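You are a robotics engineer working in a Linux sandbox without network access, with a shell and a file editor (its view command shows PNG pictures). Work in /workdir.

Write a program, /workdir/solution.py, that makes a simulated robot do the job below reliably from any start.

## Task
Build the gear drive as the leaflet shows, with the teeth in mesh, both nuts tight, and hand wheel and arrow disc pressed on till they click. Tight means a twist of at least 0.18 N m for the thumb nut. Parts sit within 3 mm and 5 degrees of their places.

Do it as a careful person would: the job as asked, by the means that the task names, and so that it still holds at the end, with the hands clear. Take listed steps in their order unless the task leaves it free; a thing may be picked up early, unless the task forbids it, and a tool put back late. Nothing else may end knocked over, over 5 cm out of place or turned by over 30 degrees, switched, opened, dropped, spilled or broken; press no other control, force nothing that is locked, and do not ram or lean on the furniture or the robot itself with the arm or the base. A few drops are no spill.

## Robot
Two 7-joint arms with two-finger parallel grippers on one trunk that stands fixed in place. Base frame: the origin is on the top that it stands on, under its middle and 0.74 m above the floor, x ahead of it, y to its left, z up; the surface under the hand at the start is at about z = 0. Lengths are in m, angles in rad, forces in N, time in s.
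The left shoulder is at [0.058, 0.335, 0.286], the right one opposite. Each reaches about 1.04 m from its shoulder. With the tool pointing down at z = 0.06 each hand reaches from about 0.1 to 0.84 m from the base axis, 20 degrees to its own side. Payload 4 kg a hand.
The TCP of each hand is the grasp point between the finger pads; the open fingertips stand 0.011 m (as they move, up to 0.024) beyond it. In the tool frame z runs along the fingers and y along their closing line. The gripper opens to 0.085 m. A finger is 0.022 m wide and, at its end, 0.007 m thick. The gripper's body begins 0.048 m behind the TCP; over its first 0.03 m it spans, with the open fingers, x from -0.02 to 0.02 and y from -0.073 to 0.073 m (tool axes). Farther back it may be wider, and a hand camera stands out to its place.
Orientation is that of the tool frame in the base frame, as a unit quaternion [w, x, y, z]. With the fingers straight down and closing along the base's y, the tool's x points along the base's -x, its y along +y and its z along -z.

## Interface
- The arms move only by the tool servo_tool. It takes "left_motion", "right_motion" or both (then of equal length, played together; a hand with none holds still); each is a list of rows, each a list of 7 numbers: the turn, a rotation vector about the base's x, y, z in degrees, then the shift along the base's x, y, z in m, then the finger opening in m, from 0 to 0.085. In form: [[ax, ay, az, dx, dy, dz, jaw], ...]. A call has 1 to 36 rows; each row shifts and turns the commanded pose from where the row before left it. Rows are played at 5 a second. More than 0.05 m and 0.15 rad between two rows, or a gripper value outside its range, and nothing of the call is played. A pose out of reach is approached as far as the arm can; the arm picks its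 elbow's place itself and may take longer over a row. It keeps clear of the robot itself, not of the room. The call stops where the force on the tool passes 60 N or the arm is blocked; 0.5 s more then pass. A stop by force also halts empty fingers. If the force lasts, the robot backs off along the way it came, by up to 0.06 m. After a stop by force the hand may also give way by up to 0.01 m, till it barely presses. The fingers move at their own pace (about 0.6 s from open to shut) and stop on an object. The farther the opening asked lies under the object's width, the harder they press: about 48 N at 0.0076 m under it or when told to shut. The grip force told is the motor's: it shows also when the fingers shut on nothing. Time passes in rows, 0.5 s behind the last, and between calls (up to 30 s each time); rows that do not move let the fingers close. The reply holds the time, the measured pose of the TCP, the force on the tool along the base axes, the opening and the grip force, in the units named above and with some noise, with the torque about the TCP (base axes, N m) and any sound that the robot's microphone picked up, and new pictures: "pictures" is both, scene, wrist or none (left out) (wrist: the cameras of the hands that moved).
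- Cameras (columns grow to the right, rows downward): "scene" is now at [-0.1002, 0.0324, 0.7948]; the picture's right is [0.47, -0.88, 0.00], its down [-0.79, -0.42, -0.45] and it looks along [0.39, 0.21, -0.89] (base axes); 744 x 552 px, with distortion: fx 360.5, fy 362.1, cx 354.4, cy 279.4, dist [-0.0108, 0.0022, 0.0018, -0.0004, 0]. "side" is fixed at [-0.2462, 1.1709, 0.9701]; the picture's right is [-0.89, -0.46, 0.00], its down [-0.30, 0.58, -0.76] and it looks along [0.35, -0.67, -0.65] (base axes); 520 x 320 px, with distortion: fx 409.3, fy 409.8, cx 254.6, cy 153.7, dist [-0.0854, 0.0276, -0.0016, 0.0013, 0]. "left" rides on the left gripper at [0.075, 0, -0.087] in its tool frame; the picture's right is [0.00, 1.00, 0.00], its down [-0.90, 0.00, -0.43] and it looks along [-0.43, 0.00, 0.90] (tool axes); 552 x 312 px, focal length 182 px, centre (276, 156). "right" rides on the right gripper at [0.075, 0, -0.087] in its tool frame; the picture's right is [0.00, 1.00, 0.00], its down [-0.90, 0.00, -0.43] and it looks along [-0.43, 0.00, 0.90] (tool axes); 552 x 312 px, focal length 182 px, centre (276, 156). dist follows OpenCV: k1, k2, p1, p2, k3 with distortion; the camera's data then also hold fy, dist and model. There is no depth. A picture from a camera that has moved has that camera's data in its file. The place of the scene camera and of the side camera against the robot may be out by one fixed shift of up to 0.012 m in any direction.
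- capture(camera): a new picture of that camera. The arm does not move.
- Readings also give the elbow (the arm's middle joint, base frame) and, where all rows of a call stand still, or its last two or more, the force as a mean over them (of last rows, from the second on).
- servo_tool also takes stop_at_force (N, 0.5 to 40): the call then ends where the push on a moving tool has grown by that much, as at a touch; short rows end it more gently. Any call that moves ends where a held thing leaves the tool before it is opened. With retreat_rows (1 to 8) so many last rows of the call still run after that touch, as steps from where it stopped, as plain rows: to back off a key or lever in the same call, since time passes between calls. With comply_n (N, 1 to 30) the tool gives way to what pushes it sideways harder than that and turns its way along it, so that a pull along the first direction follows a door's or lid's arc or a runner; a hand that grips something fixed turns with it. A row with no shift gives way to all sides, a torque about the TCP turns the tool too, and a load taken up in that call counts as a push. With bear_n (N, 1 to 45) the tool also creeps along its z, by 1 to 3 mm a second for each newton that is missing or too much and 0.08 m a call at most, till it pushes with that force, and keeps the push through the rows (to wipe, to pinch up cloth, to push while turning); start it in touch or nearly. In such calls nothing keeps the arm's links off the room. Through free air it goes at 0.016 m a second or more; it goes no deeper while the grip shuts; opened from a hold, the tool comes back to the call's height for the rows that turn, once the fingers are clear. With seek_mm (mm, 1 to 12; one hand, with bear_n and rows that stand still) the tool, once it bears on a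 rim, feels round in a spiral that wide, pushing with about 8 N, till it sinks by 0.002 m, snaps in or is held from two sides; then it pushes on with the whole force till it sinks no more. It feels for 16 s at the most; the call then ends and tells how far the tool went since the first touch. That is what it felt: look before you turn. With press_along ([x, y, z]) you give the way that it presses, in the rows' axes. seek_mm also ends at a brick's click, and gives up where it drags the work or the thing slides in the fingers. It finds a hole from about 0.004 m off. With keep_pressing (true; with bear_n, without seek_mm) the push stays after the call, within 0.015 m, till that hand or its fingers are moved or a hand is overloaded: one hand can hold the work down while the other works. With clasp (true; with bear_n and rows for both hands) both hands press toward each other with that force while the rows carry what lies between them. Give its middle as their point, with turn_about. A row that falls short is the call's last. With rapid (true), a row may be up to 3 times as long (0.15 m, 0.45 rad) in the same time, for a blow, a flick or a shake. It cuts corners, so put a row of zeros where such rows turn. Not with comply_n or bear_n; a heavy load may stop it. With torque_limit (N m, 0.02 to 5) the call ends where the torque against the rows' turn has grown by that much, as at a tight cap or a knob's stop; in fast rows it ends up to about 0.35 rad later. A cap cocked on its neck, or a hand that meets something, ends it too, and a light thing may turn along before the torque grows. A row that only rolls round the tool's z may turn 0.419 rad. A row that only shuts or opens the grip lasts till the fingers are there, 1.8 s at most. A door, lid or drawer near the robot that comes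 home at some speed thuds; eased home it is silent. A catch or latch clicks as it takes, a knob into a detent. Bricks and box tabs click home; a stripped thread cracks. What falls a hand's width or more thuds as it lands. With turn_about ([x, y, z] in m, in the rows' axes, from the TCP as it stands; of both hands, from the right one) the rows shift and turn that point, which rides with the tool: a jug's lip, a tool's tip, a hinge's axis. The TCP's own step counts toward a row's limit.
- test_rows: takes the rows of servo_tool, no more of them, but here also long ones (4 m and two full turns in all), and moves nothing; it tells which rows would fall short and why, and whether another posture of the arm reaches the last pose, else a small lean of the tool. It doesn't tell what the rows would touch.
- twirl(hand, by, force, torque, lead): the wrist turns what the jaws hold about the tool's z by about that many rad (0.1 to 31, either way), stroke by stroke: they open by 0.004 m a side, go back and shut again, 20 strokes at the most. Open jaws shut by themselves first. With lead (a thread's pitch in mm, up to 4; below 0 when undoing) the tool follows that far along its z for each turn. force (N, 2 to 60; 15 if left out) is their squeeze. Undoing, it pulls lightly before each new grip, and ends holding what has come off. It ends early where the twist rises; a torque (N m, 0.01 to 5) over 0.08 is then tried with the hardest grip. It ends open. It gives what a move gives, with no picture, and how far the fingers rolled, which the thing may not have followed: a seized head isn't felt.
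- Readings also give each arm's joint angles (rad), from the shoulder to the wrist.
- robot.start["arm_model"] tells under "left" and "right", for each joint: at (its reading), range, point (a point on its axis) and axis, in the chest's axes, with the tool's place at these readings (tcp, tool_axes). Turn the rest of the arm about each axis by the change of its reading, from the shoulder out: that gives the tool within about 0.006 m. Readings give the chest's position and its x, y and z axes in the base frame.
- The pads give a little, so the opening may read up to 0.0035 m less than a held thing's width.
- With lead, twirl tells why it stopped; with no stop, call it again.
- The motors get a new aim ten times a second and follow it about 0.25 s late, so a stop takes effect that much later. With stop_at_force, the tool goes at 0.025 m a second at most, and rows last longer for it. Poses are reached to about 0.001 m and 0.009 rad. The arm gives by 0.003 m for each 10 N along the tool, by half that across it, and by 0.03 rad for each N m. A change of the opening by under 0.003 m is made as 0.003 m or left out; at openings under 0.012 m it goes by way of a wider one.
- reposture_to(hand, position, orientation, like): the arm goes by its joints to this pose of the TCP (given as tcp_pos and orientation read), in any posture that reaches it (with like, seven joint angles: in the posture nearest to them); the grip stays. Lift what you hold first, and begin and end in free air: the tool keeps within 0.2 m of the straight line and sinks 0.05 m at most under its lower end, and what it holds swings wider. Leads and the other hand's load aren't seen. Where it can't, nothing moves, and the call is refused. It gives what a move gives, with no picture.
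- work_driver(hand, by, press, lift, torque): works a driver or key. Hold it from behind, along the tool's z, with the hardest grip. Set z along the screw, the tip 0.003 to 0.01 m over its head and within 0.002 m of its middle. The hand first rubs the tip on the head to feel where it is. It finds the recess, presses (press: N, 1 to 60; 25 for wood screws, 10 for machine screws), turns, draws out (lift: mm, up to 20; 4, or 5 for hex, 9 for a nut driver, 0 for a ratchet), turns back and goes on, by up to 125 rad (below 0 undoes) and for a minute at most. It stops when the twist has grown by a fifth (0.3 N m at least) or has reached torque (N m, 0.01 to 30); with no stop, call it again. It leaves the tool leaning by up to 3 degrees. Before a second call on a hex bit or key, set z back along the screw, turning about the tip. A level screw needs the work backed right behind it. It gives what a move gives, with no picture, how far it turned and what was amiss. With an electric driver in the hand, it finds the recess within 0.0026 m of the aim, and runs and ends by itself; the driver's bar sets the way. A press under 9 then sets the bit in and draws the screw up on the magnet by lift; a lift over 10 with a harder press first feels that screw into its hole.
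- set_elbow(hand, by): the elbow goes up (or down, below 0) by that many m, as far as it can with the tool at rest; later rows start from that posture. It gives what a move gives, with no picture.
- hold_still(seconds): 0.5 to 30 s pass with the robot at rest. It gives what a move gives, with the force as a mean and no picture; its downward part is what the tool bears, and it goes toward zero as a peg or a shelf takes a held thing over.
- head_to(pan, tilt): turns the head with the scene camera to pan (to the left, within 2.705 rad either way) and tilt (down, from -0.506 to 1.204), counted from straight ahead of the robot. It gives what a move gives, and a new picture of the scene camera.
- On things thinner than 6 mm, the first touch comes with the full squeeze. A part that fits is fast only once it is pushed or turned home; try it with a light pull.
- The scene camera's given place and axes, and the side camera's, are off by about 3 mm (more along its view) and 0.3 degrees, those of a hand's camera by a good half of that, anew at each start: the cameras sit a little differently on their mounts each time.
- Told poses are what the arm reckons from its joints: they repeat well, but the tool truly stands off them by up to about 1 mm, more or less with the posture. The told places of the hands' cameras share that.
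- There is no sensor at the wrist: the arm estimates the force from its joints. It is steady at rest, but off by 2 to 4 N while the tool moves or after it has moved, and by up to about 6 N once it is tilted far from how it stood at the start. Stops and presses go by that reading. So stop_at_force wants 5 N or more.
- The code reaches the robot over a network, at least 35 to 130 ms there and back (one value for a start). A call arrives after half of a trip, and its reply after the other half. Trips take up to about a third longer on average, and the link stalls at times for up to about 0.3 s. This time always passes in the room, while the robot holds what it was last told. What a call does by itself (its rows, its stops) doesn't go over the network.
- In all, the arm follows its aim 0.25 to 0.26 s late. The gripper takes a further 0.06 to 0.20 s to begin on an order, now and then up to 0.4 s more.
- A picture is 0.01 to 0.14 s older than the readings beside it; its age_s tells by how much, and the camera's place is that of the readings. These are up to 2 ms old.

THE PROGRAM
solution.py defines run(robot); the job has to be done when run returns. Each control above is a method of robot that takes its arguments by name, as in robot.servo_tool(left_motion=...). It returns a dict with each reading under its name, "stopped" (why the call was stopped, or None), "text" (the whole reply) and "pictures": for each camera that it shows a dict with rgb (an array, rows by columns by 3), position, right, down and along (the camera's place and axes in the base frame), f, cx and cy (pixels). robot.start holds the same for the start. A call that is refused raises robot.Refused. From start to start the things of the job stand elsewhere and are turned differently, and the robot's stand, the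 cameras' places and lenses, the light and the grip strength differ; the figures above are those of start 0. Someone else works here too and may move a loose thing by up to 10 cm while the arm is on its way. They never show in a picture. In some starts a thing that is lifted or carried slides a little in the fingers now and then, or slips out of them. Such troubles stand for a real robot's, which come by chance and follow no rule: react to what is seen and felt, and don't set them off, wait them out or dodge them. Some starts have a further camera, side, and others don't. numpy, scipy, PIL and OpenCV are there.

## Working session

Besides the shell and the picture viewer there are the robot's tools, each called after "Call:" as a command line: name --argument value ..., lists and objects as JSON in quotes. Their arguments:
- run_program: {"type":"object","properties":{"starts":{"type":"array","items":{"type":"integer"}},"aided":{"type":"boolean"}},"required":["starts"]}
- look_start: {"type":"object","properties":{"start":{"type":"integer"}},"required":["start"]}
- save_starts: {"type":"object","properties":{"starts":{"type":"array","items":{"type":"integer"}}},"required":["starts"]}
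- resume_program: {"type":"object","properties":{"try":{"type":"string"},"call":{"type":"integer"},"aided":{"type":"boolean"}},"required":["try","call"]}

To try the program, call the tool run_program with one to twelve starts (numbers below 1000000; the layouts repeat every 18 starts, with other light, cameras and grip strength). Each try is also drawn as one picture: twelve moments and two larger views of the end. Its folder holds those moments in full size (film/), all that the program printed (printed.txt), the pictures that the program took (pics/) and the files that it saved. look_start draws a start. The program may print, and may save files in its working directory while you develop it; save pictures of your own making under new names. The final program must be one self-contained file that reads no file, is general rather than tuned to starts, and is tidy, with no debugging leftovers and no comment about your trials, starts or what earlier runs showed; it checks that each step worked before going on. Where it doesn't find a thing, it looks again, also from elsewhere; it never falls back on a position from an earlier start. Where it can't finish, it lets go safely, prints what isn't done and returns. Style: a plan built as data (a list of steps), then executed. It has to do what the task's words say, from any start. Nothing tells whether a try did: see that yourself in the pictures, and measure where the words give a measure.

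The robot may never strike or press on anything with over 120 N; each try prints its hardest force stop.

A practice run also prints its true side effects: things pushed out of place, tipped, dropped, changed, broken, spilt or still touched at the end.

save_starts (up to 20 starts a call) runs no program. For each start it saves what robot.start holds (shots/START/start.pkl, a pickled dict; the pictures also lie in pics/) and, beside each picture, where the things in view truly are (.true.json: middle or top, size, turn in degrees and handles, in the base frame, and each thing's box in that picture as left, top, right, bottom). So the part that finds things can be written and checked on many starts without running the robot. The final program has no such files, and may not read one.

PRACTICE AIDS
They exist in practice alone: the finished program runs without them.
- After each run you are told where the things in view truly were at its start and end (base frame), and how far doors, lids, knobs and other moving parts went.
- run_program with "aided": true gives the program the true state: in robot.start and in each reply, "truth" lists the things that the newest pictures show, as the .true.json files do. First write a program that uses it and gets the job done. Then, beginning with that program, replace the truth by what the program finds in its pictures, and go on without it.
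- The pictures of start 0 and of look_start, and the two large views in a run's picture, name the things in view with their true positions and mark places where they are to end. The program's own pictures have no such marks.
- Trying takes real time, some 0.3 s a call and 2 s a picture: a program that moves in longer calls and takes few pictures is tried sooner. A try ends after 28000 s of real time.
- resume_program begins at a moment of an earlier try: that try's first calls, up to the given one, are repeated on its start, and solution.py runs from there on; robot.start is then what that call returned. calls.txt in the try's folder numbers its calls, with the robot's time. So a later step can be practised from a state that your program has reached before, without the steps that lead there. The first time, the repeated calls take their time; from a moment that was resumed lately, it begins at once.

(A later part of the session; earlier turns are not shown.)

View /workdir/tmp/m.png

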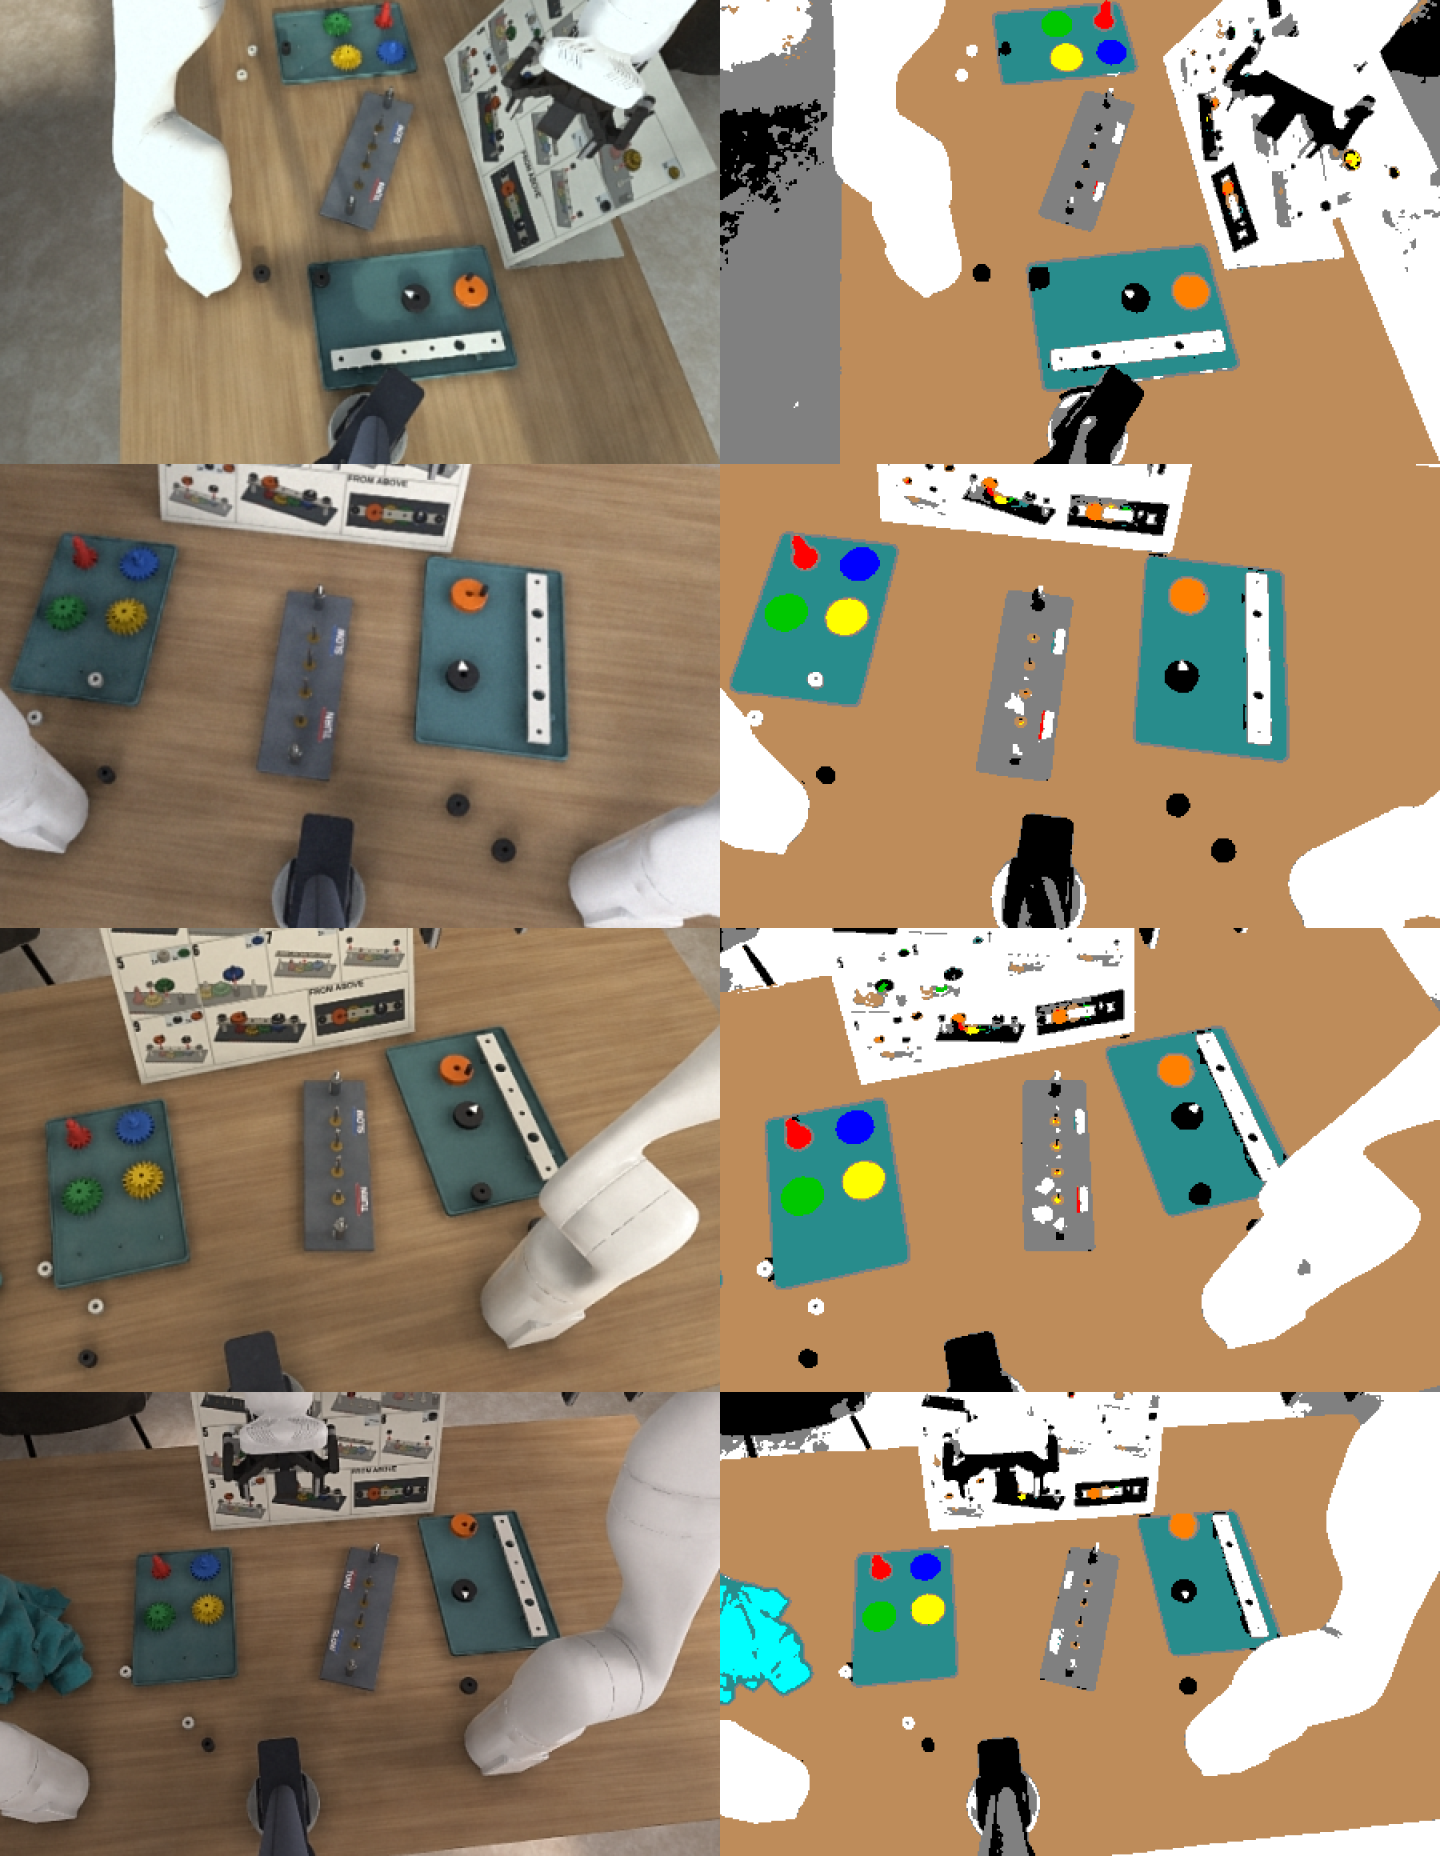

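```bash
cd /workdir && ls dev dev/src && wc -l dev/src/* && cat dev/src/10_head.py dev/src/20_plan.py
```

```text
dev:
base.py
build.py
ed.py
fing.py
instr.py
mont.py
show.py
src
u.py

dev/src:
10_head.py
20_plan.py
30_vision.py
35_arm.py
40_job.py
  227 dev/src/10_head.py
   38 dev/src/20_plan.py
  287 dev/src/30_vision.py
  258 dev/src/35_arm.py
  508 dev/src/40_job.py
 1318 total
"""Builds the gear drive of the leaflet: PLAN lists the steps and Job carries them out.

Lengths are in metres and angles in radians, except in the tables of the kit (millimetres).
A frame is a 4 x 4 matrix. A tool pose is (x, y, z, yaw, tilt): the fingers close across the
heading `yaw` and point down, swung toward that heading by `tilt`.
"""
import itertools
from dataclasses import dataclass

import cv2
import numpy as np
from scipy.spatial.transform import Rotation

MM = 0.001
DEG = np.pi / 180
TURN = 2 * np.pi


class Setback(Exception):
    """An attempt at a step did not work; the step may be tried again."""


class OutOfReach(Setback):
    """The arm has no way to any of the poses that would do."""


# ---------------------------------------------------------------- geometry

def wrap(angle, period=TURN):
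    return (angle + period / 2) % period - period / 2


def length(vectors):
    return np.linalg.norm(vectors, axis=-1)


def unit(vectors):
    return vectors / (length(vectors)[..., None] + 1e-12)


def frame(x=0.0, y=0.0, z=0.0, yaw=0.0, pitch=0.0):
    """The frame at a point, turned about z and then about its own y. Takes arrays too."""
    x, y, z, yaw, pitch = np.broadcast_arrays(x, y, z, yaw, pitch)
    cy, sy, cp, sp, o = np.cos(yaw), np.sin(yaw), np.cos(pitch), np.sin(pitch), 0.0 * x
    cells = [cy * cp, -sy, cy * sp, x, sy * cp, cy, sy * sp, y, -sp, o, cp, z, o, o, o, o + 1]
    return np.stack(cells, -1).reshape(x.shape + (4, 4))


def nudge(values):
    """The frame shifted by the first three values and turned by the rotation vector after them."""
    moved = frame(*values[:3])
    moved[:3, :3] = Rotation.from_rotvec(values[3:6]).as_matrix()
    return moved


def between(start, end, shares):
    """Frames on the straight way from one frame to another."""
    gap = within(start, end)
    values = np.r_[gap[:3, 3], Rotation.from_matrix(gap[:3, :3]).as_rotvec()]
    return np.array([start @ nudge(share * values) for share in shares])


def apart(one, other):
    """The distance and the angle between two frames."""
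    gap = within(one, other)
    return np.array([length(gap[:3, 3]), Rotation.from_matrix(gap[:3, :3]).magnitude()])


def carry(frames, points):
    """Points given in a frame (or in each of many), told in the frame outside."""
    turned = np.asarray(points, float) @ np.swapaxes(frames[..., :3, :3], -1, -2)
    return turned + (frames[:3, 3] if frames.ndim == 2 else frames[..., None, :3, 3])


def within(outer, inner):
    """The frame `inner` as seen from the frame `outer`."""
    return np.linalg.inv(outer) @ inner


def yaw_of(place):
    return np.arctan2(place[1, 0] - place[0, 1], place[0, 0] + place[1, 1])


def combinations(*choices):
    """Every way to choose one of each, as one array for each choice."""
    return np.array(list(itertools.product(*choices)), float).T


def lean_of(place):
    return np.arccos(np.clip(place[2, 2], -1, 1))


# ---------------------------------------------------------------- the kit

class Prism:
    """An upright prism over an outline; a clockwise outline is a hole, a flat one a marking."""

    def __init__(self, outline, low, high, radius=0.0):
        self.outline = np.array(outline, float) * MM
        self.low, self.high, self.radius = low * MM, high * MM, radius * MM
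        self.solid = high > low and cv2.contourArea(np.float32(outline), True) > 0

    def samples(self):
        """Points along the outline and the normals there, away from the material."""
        points, normals = [], []
        for a, b in zip(self.outline, np.roll(self.outline, -1, 0)):
            count = max(1, round(np.sqrt(length(b - a) / MM) * 3 - 3))
            for share in (np.arange(count) + 1) / (count + 1):
                points.append(a + share * (b - a))
                normals.append(unit(np.array([b[1] - a[1], a[0] - b[0]])))
        return np.array(points), np.array(normals)


def cylinder(radius, low, high, x=0.0, way=1):
    angles = way * np.linspace(0, TURN, 4 * round(4 + radius / 2), endpoint=False)
    return Prism(np.c_[x + radius * np.cos(angles), radius * np.sin(angles)], low, high, radius)


def hole(radius, low, high, x=0.0):
    return cylinder(radius, low, high, x, way=-1)


def box(x0, x1, y0, y1, low, high):
    return Prism([(x0, y0), (x1, y0), (x1, y1), (x0, y1)], low, high)


def toothed(teeth, low, high):
    """A gear wheel. On its x axis the small one has a tooth and the large one a gap."""
    flank = [(-3.0, 1.9), (0.0, 1.6), (2.2, 0.6)]
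    tooth = np.array([1.25 * teeth + r - 1j * w for r, w in flank]
                     + [1.25 * teeth + r + 1j * w for r, w in flank[::-1]])
    angles = (np.arange(teeth) + (0.5 if teeth == LARGE else 0)) * TURN / teeth
    outline = (np.exp(1j * angles)[:, None] * tooth).ravel()
    return Prism(np.c_[outline.real, outline.imag], low, high)


class Shape:
    """A part made of prisms, its origin in the middle of its foot."""

    CELL = 0.25 * MM

    def __init__(self, name, colour, prisms, width=0, tips=(0, 0), symmetry=0):
        self.name, self.colour, self.prisms = name, colour, prisms
        self.width = width * MM                # where the fingers take it
        self.tips = np.array(tips) * MM        # lowest and highest place for the fingertips
        self.symmetry = symmetry * DEG         # the turn after which it looks alike; 0 if round
        self.height = max(prism.high for prism in prisms)
        self.radius = max(length(prism.outline).max() for prism in prisms)
        self.relief = np.zeros((2 * int(self.radius / self.CELL) + 9,) * 2, np.float32)
        rims = []
        for prism in prisms:
            cells = np.int32(np.round(prism.outline / self.CELL)) + len(self.relief) // 2
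            cv2.fillPoly(self.relief, [cells], prism.high if prism.solid else prism.low)
            points, normals = prism.samples()
            one = np.ones(len(points))
            for z, other in sorted({(prism.low, prism.high), (prism.high, prism.low)}):
                rims.append(np.c_[points, z * one, normals, 0 * one, (other - z) * one])
        self.rims = np.vstack(rims)

    def contains(self, points):
        cells = np.round(points[..., :2] / self.CELL).astype(int) + len(self.relief) // 2
        cells = cells.clip(0, len(self.relief) - 1)
        return (points[..., 2] > 0) & (points[..., 2] < self.relief[cells[..., 1], cells[..., 0]])

    def edges(self, eye, focal):
        """The edge points that a camera at `eye` can make out, and the edges' directions there."""
        points, normals, wall = self.rims[:, :3], self.rims[:, 3:6], self.rims[:, 6]
        facing = (unit(eye - points) * normals).sum(1)
        wall_pixels = np.abs(wall) * facing * focal / length(eye - points)
        keep = np.where(wall > 0, facing > 0, (wall_pixels <= 0) | (wall_pixels > 3.5))
        points, normals = points[keep], normals[keep]
        ways = np.cross([0, 0, 1], normals)
        for prism in self.prisms:
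            centre = prism.outline.mean(0)
            away = eye[:2] - centre
            if prism.solid and prism.radius and length(away) > prism.radius + 0.2 * abs(eye[2]):
                heights = np.arange(prism.low + 1.5 * MM, prism.high - MM, 2 * MM)
                for side in (-1, 1):
                    angle = np.arctan2(away[1], away[0]) + side * np.arccos(prism.radius / length(away))
                    out = np.tile([np.cos(angle), np.sin(angle), 0], (len(heights), 1))
                    points = np.vstack([points, np.c_[centre + prism.radius * out[:, :2], heights]])
                    normals = np.vstack([normals, out])
                    ways = np.vstack([ways, 0 * out + [0, 0, 1]])
        steps = np.arange(1, 60, 1.5)[:, None, None] * MM
        hidden = self.contains(points + 0.5 * MM * normals + steps * unit(eye - points)).any(0)
        return points[~hidden], ways[~hidden]

    def faces(self, place):
        """The faces of the part standing at `place`: together they cover its silhouette."""
        for prism in self.prisms:
            if prism.solid:
                one = np.ones(len(prism.outline))
                low, high = (carry(place, np.c_[prism.outline, z * one]) for z in (prism.low, prism.high))
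                yield np.stack([low, high])
                yield np.stack([low, high, np.roll(high, 1, 0), np.roll(low, 1, 0)], 1)


TRAY, RIM = 5 * MM, 13 * MM                        # heights of a tray's floor and of its rim
SMALL, LARGE = 12, 20                              # numbers of teeth
SHAFTS = {-60: 35.5, -20: 52, 20: 52, 60: 45.5}    # place along the bed: height
POSTS = (-110, 110)

PINS = Shape("shafts and posts", "grey", [cylinder(3, 12, top, x) for x, top in SHAFTS.items()]
             + [cylinder(8, 10, 43, x) for x in POSTS] + [cylinder(3, 43, 61, x) for x in POSTS])
BED = Shape("bed", "grey", [box(-130, 130, -45, 45, 0, 10)]
            + [box(x - 23, x + 23, -29, -25.5, 10, 10) for x in (-60, 60)]
            + [cylinder(8, 10, 12, x) for x in SHAFTS] + PINS.prisms)
SHORT = Shape("short spacer", "white", [cylinder(9, 0, 10), hole(3.5, 0, 10)], 18, (1.5, 5))
TALL = Shape("tall spacer", "black", [cylinder(9, 0, 20), hole(3.5, 0, 20)], 18, (4, 14))
RED = Shape("red pinion", "red", [toothed(SMALL, 0, 9), cylinder(7.5, 9, 40), cylinder(5, 40, 49)],
            15, (17, 25), 30)
YELLOW, GREEN = (Shape(colour + " double gear", colour,
                       [toothed(LARGE, 0, 9), toothed(SMALL, 9, 19), hole(3.3, 0, 19)], 54, (1.5, 4), 90)
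                 for colour in ("yellow", "green"))
BLUE = Shape("blue gear", "blue", [toothed(LARGE, 0, 9), cylinder(7.5, 9, 20), cylinder(5, 20, 29)],
             54, (1.5, 4), 18)
BAR = Shape("bridge bar", "white", [box(-123, 123, -13, 13, 0, 6)]
            + [hole(3.65, 0, 6, x) for x in (-110, -20, 20, 110)]
            + [hole(8, 0, 6, x) for x in (-60, 60)], 26, (-0.5, 1), 180)
NUT = Shape("thumb nut", "black", [cylinder(13, 0, 15), hole(3.5, 0, 15)], 26, (4, 10))
WHEEL = Shape("hand wheel", "orange", [cylinder(24, 0, 12), hole(5, 0, 12), cylinder(4, 12, 30, 17)],
              48, (2, 7), 360)
DISC = Shape("arrow disc", "black",
             [cylinder(21, 0, 12), hole(5, 0, 12), Prism([(-6, 7), (6, 7), (0, 20)], 12, 12)],
             42, (2, 7), 360)


# ---------------------------------------------------------------- the plan

@dataclass(frozen=True)
class Step:
    action: str             # the method of Job that does it
    part: Shape
    x: float                # the part's place along the bed, from TURN to SLOW
    z: float                # the height of its foot afterwards
    entry: float = 61       # the height of the tip of what it slides onto
    meshes: Shape = None    # the gear whose teeth it meets

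    def __str__(self):
        return f"{self.action} the {self.part.name} at {self.x:+} mm"


PLAN = [
    Step("mount", SHORT, 20, 12, SHAFTS[20]),
    Step("mount", TALL, 60, 12, SHAFTS[60]),
    Step("mount", RED, -60, 12, SHAFTS[-60]),
    Step("mount", YELLOW, -20, 12, SHAFTS[-20], meshes=RED),
    Step("mount", SHORT, -20, 31, SHAFTS[-20]),
    Step("mount", GREEN, 20, 22, SHAFTS[20], meshes=YELLOW),
    Step("mount", BLUE, 60, 32, SHAFTS[60], meshes=GREEN),
    Step("mount", BAR, 0, 43),
    Step("mount", NUT, -110, 55),
    Step("tighten", NUT, -110, 49),
    Step("mount", NUT, 110, 55),
    Step("tighten", NUT, 110, 49),
    Step("mount", WHEEL, -60, 53.3),
    Step("press", WHEEL, -60, 52),
    Step("mount", DISC, 60, 53.3),
    Step("press", DISC, 60, 52),
]
PITCH = 1 * MM      # of the studs' thread
TIGHT = 0.3         # N m, well over the 0.18 asked
ATTEMPTS = 10       # at each step
```

```bash
cd /workdir && cat dev/src/30_vision.py
```

```text
# ---------------------------------------------------------------- seeing

# Hues as log(red / green) and log(blue / green), both counted from those of the wooden top.
# Some colours have a second, paler hue that they take on in bright light.
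HUES = {"wood": [(0.03, -0.04)], "grey": [(-0.2, 0.27)], "tray": [(-0.49, 0.29)], "cloth": [(-0.95, 0.32)],
        "blue": [(-0.71, 0.84)], "green": [(-0.95, -0.3), (-0.6, -0.05)], "red": [(0.85, 0.16), (0.5, 0.15)],
        "yellow": [(0, -1.1), (-0.15, -0.35)], "orange": [(0.45, -0.6), (0.17, -0.3)]}


def wood_tone(tones):
    """The tone of the wooden top: the warmest one that fills a good part of the picture."""
    warmth = np.where((tones[:, 0] > 0.05) & (tones[:, 2] > 4), tones[:, 0] - tones[:, 1], 0)
    levels = np.arange(1.2, 0.2, -0.02)
    shares = np.array([np.mean(np.abs(warmth - level) < 0.04) for level in levels])
    level = levels[np.argmax(shares >= min(0.07, shares.max()))]
    return np.median(tones[np.abs(warmth - level) <= max(0.1, np.abs(warmth - level).min())], 0)


def classify(rgb):
    """The log brightness of each pixel, and for each colour the pixels that show it."""
    light = np.log(rgb + 10)
    tone = np.dstack([light[..., 0] - light[..., 1], light[..., 2] - light[..., 1], light.mean(2)])
    tone -= wood_tone(tone[::3, ::3].reshape(-1, 3))
    nearest = np.argmin([np.min([length(tone[..., :2] - hue) for hue in hues], 0) for hues in HUES.values()], 0)
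    colours = {name: nearest == index for index, name in enumerate(HUES)}
    ground = np.float32(colours["wood"] | colours["tray"])
    lit = cv2.blur(ground * (tone[..., 2] + 0.3 * colours["tray"]), (41, 41))
    shade = tone[..., 2] - lit / (cv2.blur(ground, (41, 41)) + 0.02)
    neutral = cv2.dilate(cv2.erode(np.uint8(colours["grey"]), np.ones((3, 3))), np.ones((7, 7))) > 0
    colours.update(white=(neutral & (shade > 0.15)) | (colours["grey"] & (shade > 0.05)),
                   black=neutral & (shade < -0.35 - 0.25 * colours["tray"]),
                   grey=colours["grey"] & (shade < 0.3))
    return tone[..., 2], colours


class Patch:
    """A square grid of cells, level, round a point."""

    def __init__(self, centre, reach, cell):
        self.centre, self.cell, self.half = np.array(centre[:2], float), cell, int(round(reach / cell))
        steps = np.arange(-self.half, self.half + 1) * cell
        self.xy = np.stack(np.meshgrid(steps, steps), -1) + self.centre

    def cells(self, points):
        return (points[..., :2] - self.centre) / self.cell + self.half

    def read(self, layer, points):
        cells = np.round(self.cells(points)).astype(int).clip(0, 2 * self.half)
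        return layer[cells[..., 1], cells[..., 0]]

    def grow(self, mask, by):
        """The mask widened by a length, or narrowed if that is below 0."""
        if by < 0:
            return ~self.grow(~mask, -by)
        return self.distance(mask) <= by + 1e-6

    def distance(self, mask):
        return cv2.distanceTransform(np.uint8(~mask), cv2.DIST_L2, 5) * self.cell


def paint(size, shape, place, project):
    """The mask that a part covers under a projection."""
    fine = np.zeros((5 * size[0], 5 * size[1]), np.uint8)
    for faces in shape.faces(place):
        for face in np.int32(np.round(5 * project(faces).clip(-2000, 4000))):
            cv2.fillPoly(fine, [face], 1)
    return fine[::5, ::5] > 0


def camera_frame(picture):
    camera = np.eye(4)
    camera[:3] = np.transpose([picture[key] for key in ("right", "down", "along", "position")])
    return camera


class View:
    """A picture with its camera, and the colour that each pixel shows."""

    def __init__(self, picture, correction=np.eye(4)):
        self.camera = camera_frame(picture) @ correction
        self.eye = self.camera[:3, 3]
        self.focal = np.array([picture["f"], picture.get("fy", picture["f"])])
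        self.centre = np.array([picture["cx"], picture["cy"]]) - 0.5
        self.dist = picture.get("dist", np.zeros(5))
        self.rgb = cv2.GaussianBlur(np.float32(picture["rgb"]), (0, 0), 0.6)
        self.hidden = np.zeros(self.rgb.shape[:2], bool)
        self.light, self.colours = classify(self.rgb)

    def shows(self, *names):
        return np.any([self.colours[name] for name in names], 0) & ~self.hidden

    def field(self):
        """The middle of what the picture shows of the table, and how far round it to search."""
        return ((0.3, 0.0), 0.7) if self.eye[2] > 0.6 else (self.eye[:2], self.eye[2])

    def project(self, points):
        local = (points - self.eye) @ self.camera[:3, :3]
        x, y = np.moveaxis(local[..., :2] / np.maximum(local[..., 2:], 0.01), -1, 0).clip(-4, 4)
        k1, k2, p1, p2, k3 = self.dist
        r2 = x * x + y * y
        radial = 1 + r2 * (k1 + r2 * (k2 + r2 * k3))
        bent = [x * radial + 2 * p1 * x * y + p2 * (r2 + 2 * x * x),
                y * radial + 2 * p2 * x * y + p1 * (r2 + 2 * y * y)]
        return np.stack(bent, -1) * self.focal + self.centre

    def read(self, layer, points):
        """A layer of the picture at a table of points; 0 outside the picture."""
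        return cv2.remap(np.float32(layer), np.float32(self.project(points)), None, cv2.INTER_LINEAR)

    def flatten(self, layer, patch, z):
        """A layer of the picture laid on the level plane at height z."""
        return self.read(layer, np.dstack([patch.xy, np.full(patch.xy.shape[:2], z)]))

    def shadow(self, shape, place, patch, z):
        """What a part covers of the level plane at height z."""
        def onto_plane(points):
            rays = points - self.eye
            return patch.cells(self.eye + rays * (z - self.eye[2]) / rays[..., 2:])
        return paint(patch.xy.shape, shape, place, onto_plane)

    def covered(self, things):
        """The pixels that the gripper or any of the (shape, place) pairs hide, with a margin."""
        mask = self.hidden.copy()
        mask[[0, -1]] = mask[:, [0, -1]] = True
        for shape, place in things:
            mask |= paint(mask.shape, shape, place, self.project)
        return cv2.dilate(np.uint8(mask), np.ones((5, 5), np.uint8)) > 0

    def nearest_edges(self, pixels, normals, reach):
        """How far along each normal the picture has an edge, in pixels, and how plain it is (0 to 1)."""
        steps = np.arange(-reach - 0.75, reach + 0.8, 0.25)
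        lines = np.float32(pixels[:, None] + steps[:, None] * normals[:, None])
        profile = cv2.remap(self.rgb, lines, None, cv2.INTER_CUBIC, borderMode=cv2.BORDER_REPLICATE)
        slope = length(profile[:, 4:] - profile[:, :-4])
        before, here, after, steps = slope[:, :-2], slope[:, 1:-1], slope[:, 2:], steps[3:-3]
        peaks = np.where((here >= before) & (here > after), here, 0)
        best = np.arange(len(pixels)), np.argmax(peaks * np.exp(-(steps / reach) ** 2), 1)
        bend = np.maximum(2 * here[best] - before[best] - after[best], 1e-6)
        offsets = steps[best[1]] + 0.125 * np.clip((after[best] - before[best]) / bend, -1, 1)
        return offsets, np.clip((peaks[best] - 3) / 20, 0, 1)


def align(shape, views, places, freedom, others=(), reaches=(4, 3, 2, 1.5)):
    """Finds the values at which the shape's edges lie on those of the pictures.

    `places(values)` gives its frame in each view, `freedom` the likely size of each value and
    `others` the things that may hide it. Returns the values and the share of the edges seen.
    """
    freedom = np.array(freedom, float)
    values, each = 0 * freedom, np.eye(len(freedom))
    open_pixels = [np.float32(~view.covered(others)) for view in views]
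    for reach in reaches:
        found = []
        tried = zip(*(places((values + change) * freedom) for change in [0, *(0.001 * each)]))
        for view, is_open, (place, *nudged) in zip(views, open_pixels, tried):
            points, ways = shape.edges(carry(np.linalg.inv(place), view.eye), view.focal[0])
            seen = view.read(is_open, carry(place, points)[None])[0] > 0.9
            if seen.sum() < 6:
                continue
            pixels = view.project(carry(place, points[seen]))
            along = view.project(carry(place, points[seen] + 1e-4 * ways[seen])) - pixels
            normals = unit(along)[:, ::-1] * [1, -1]
            rates = ((view.project(carry(np.array(nudged), points[seen])) - pixels) * normals).sum(2)
            found.append(np.column_stack([*(rates / 0.001), *view.nearest_edges(pixels, normals, reach)]))
        if not found:
            return 0 * freedom, 0.0
        found = np.vstack(found)
        rates, offsets, plain, step = found[:, :-2], found[:, -2], found[:, -1], 0 * values
        for tolerance in np.geomspace(reach / 2, 0.4, 5):
            weighted = rates.T * plain / (1 + ((offsets - rates @ step) / tolerance) ** 2)
            step = np.linalg.solve(weighted @ rates + each, weighted @ offsets - values)
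        values += step
    return values * freedom, float(np.mean(plain * np.exp(-((offsets - rates @ step) / 0.7) ** 2)))


def fit(shape, views, start, freedom, others=(), reaches=(4, 3, 2, 1.5)):
    """The shape's frame near `start`, and the share of its edges that the views show there."""
    values, share = align(shape, views, lambda v: [start @ nudge(v)] * len(views), freedom, others, reaches)
    return start @ nudge(values), share


LEVEL = (5 * MM, 5 * MM, 0, 0, 0, 0.2)
UPRIGHT = (5 * MM, 5 * MM, 5 * MM, 0, 0, 0.2)
ANYHOW = (5 * MM, 5 * MM, 5 * MM, 0.2, 0.2, 0.2)
IN_HAND = (2 * MM, MM, 0, 0, 0, 0.1)
SEATED = (0.05 * MM, 0.05 * MM, 5 * MM, 0, 0, 0.1)


def fit_any_spin(shape, views, start, freedom, others=()):
    """The best fit of a part whose turn about its own axis is not known."""
    step = 20 * DEG if shape.symmetry > np.pi else 4.5 * DEG
    spins = [0] if shape in (BAR, BED) else np.arange(0, max(shape.symmetry, step), step)
    return max((fit(shape, views, start @ frame(yaw=spin), freedom, others) for spin in spins),
               key=lambda result: result[1])


def resting_place(shape, views, start, level):
    """A loose part's frame: flat on the surface at `level`, unless the views show otherwise."""
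    middle = frame(z=shape.prisms[0].high / 2)
    centre, eye = (start @ middle)[:3, 3], views[0].eye
    centre = eye + (centre - eye) * (level + middle[2, 3] - eye[2]) / (centre[2] - eye[2])
    flat, flat_share = fit(shape, views, frame(*centre[:2], level, yaw_of(start)), LEVEL)
    tipped = [flat @ middle @ frame(yaw=yaw, pitch=20 * DEG) @ frame(yaw=-yaw) @ np.linalg.inv(middle)
              for yaw in YAWS[::4]]
    place, share = max((fit(shape, views, each, ANYHOW) for each in [start, flat, *tipped]), key=lambda r: r[1])
    log("   resting", f"level {level} flat {flat_share:.2f} free {share:.2f} lean {lean_of(place) / DEG:.1f}", (place - flat)[:3, 3] / MM)  #DEV
    differs = lean_of(place) > 6 * DEG or abs(place[2, 3] - level) > 3 * MM
    return place if len(views) > 1 and differs and share > flat_share + 0.03 else flat


def label_contrast(view, bed):
    """How much redder the line by the word TURN shows than that by SLOW."""
    lines = [[(side * x, -27.2, 10) for x in range(40, 81, 2)] for side in (-1, 1)]
    colours = np.log(view.read(view.rgb, carry(bed, np.array(lines) * MM)) + 10)
    turn, slow = (colours[..., 0] - colours[..., 2]).mean(1)
    return turn - slow


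def spot(view, shape, centre, reach):
    """Where a part seems to stand, within reach of a point: a list of (likeness, frame).

    The likeness is how much more the part's colour shows inside its outline than round it.
    """
    long = shape in (BAR, BED)
    z = {BED: 0.0, BAR: RIM}.get(shape, TRAY / 2)
    plane, cell = z + shape.prisms[0].high, (3 if long else 1 + view.eye[2]) * MM
    near = Patch(centre, shape.radius + shape.height + 0.01, cell)
    patch = Patch(centre, reach + near.half * cell, cell)
    own, seen, ground, grey = (view.flatten(view.shows(*colours), patch, plane)
                               for colours in ([shape.colour], view.colours, ["wood", "tray"], ["grey"]))

    def share(layer, mask):
        return cv2.filter2D(layer, -1, np.float32(mask) / mask.sum(), borderType=cv2.BORDER_CONSTANT)

    def likeness(yaw):
        body = view.shadow(shape, frame(*centre[:2], z, yaw), near, plane)
        edge, ring = near.grow(body, 5 * MM) & ~body, near.grow(body, 11 * MM) & ~near.grow(body, 5 * MM)
        inside = share(own, body) / np.maximum(share(seen, body), 0.7)
        contrast = inside - share(own, ring) - 0.6 * np.maximum(share(own, edge) - 0.2, 0)
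        return contrast * np.minimum(1, share(1.3 * ground + 0.6 * grey, ring))

    yaws = np.arange(0, np.pi, 2 * DEG) if long else [0.0]
    scores = np.array([likeness(yaw) for yaw in yaws])
    best, found = scores.max(0), []
    while best.max() > 0.3:
        peak = np.unravel_index(best.argmax(), best.shape)
        if np.abs(patch.xy[peak] - patch.centre).max() <= reach + 3 * MM:
            found.append((float(best[peak]), frame(*patch.xy[peak], z, yaws[scores[:, peak[0], peak[1]].argmax()])))
        best[length(patch.xy - patch.xy[peak]) < 1.5 * shape.radius] = 0
    return found


def scan(view, shape, centre, reach):
    """Like spot, best first, but tile by tile, since a tall part's outline changes across a picture."""
    count = 1 if shape in (BAR, BED) else int(np.ceil(reach / (0.15 * view.eye[2])))
    steps = (2 * np.arange(count) + 1 - count) * reach / count
    found = [hit for shift in itertools.product(steps, steps)
             for hit in spot(view, shape, np.add(centre[:2], shift), reach / count)]
    return sorted(found, key=lambda hit: -hit[0])


def surroundings(view, shape, place):
    """What the fingers could meet round a part, as points: plain things, and specks that may be pegs.

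    Also tells the height of the surface under it.
    """
    patch = Patch(place[:2, 3], 0.085, MM)
    wood, tray, seen = (view.flatten(view.shows(*colours), patch, RIM) > 0.5
                        for colours in (["wood"], ["tray"], view.colours))
    seen = patch.grow(seen, -3 * MM)
    own = patch.grow(view.shadow(shape, place, patch, RIM), 2 * MM)
    things = patch.grow(patch.grow(seen & ~wood & ~tray & ~own, -1.5 * MM), 1.5 * MM)
    inside = np.zeros(tray.shape, np.uint8)
    core = cv2.findNonZero(np.uint8(patch.grow(tray, -3 * MM)))
    if core is not None:
        cv2.fillConvexPoly(inside, cv2.convexHull(core), 1)
    inside = patch.grow(inside > 0, 3 * MM)
    rim = inside & patch.grow(seen & ~inside, 5 * MM)
    light = view.flatten(view.light, patch, TRAY)
    specks = np.abs(light - cv2.medianBlur(cv2.medianBlur(light, 5), 5)) > 0.07
    specks &= patch.grow(tray, -8 * MM) & ~own
    points = np.dstack([patch.xy, np.where(things, 0.03, RIM)])
    sparse = np.indices(tray.shape).sum(0) % 4 == 0
    level = RIM if shape is BAR else TRAY * inside[patch.half, patch.half]
    return points[(things | rim) & sparse], points[specks], level
```

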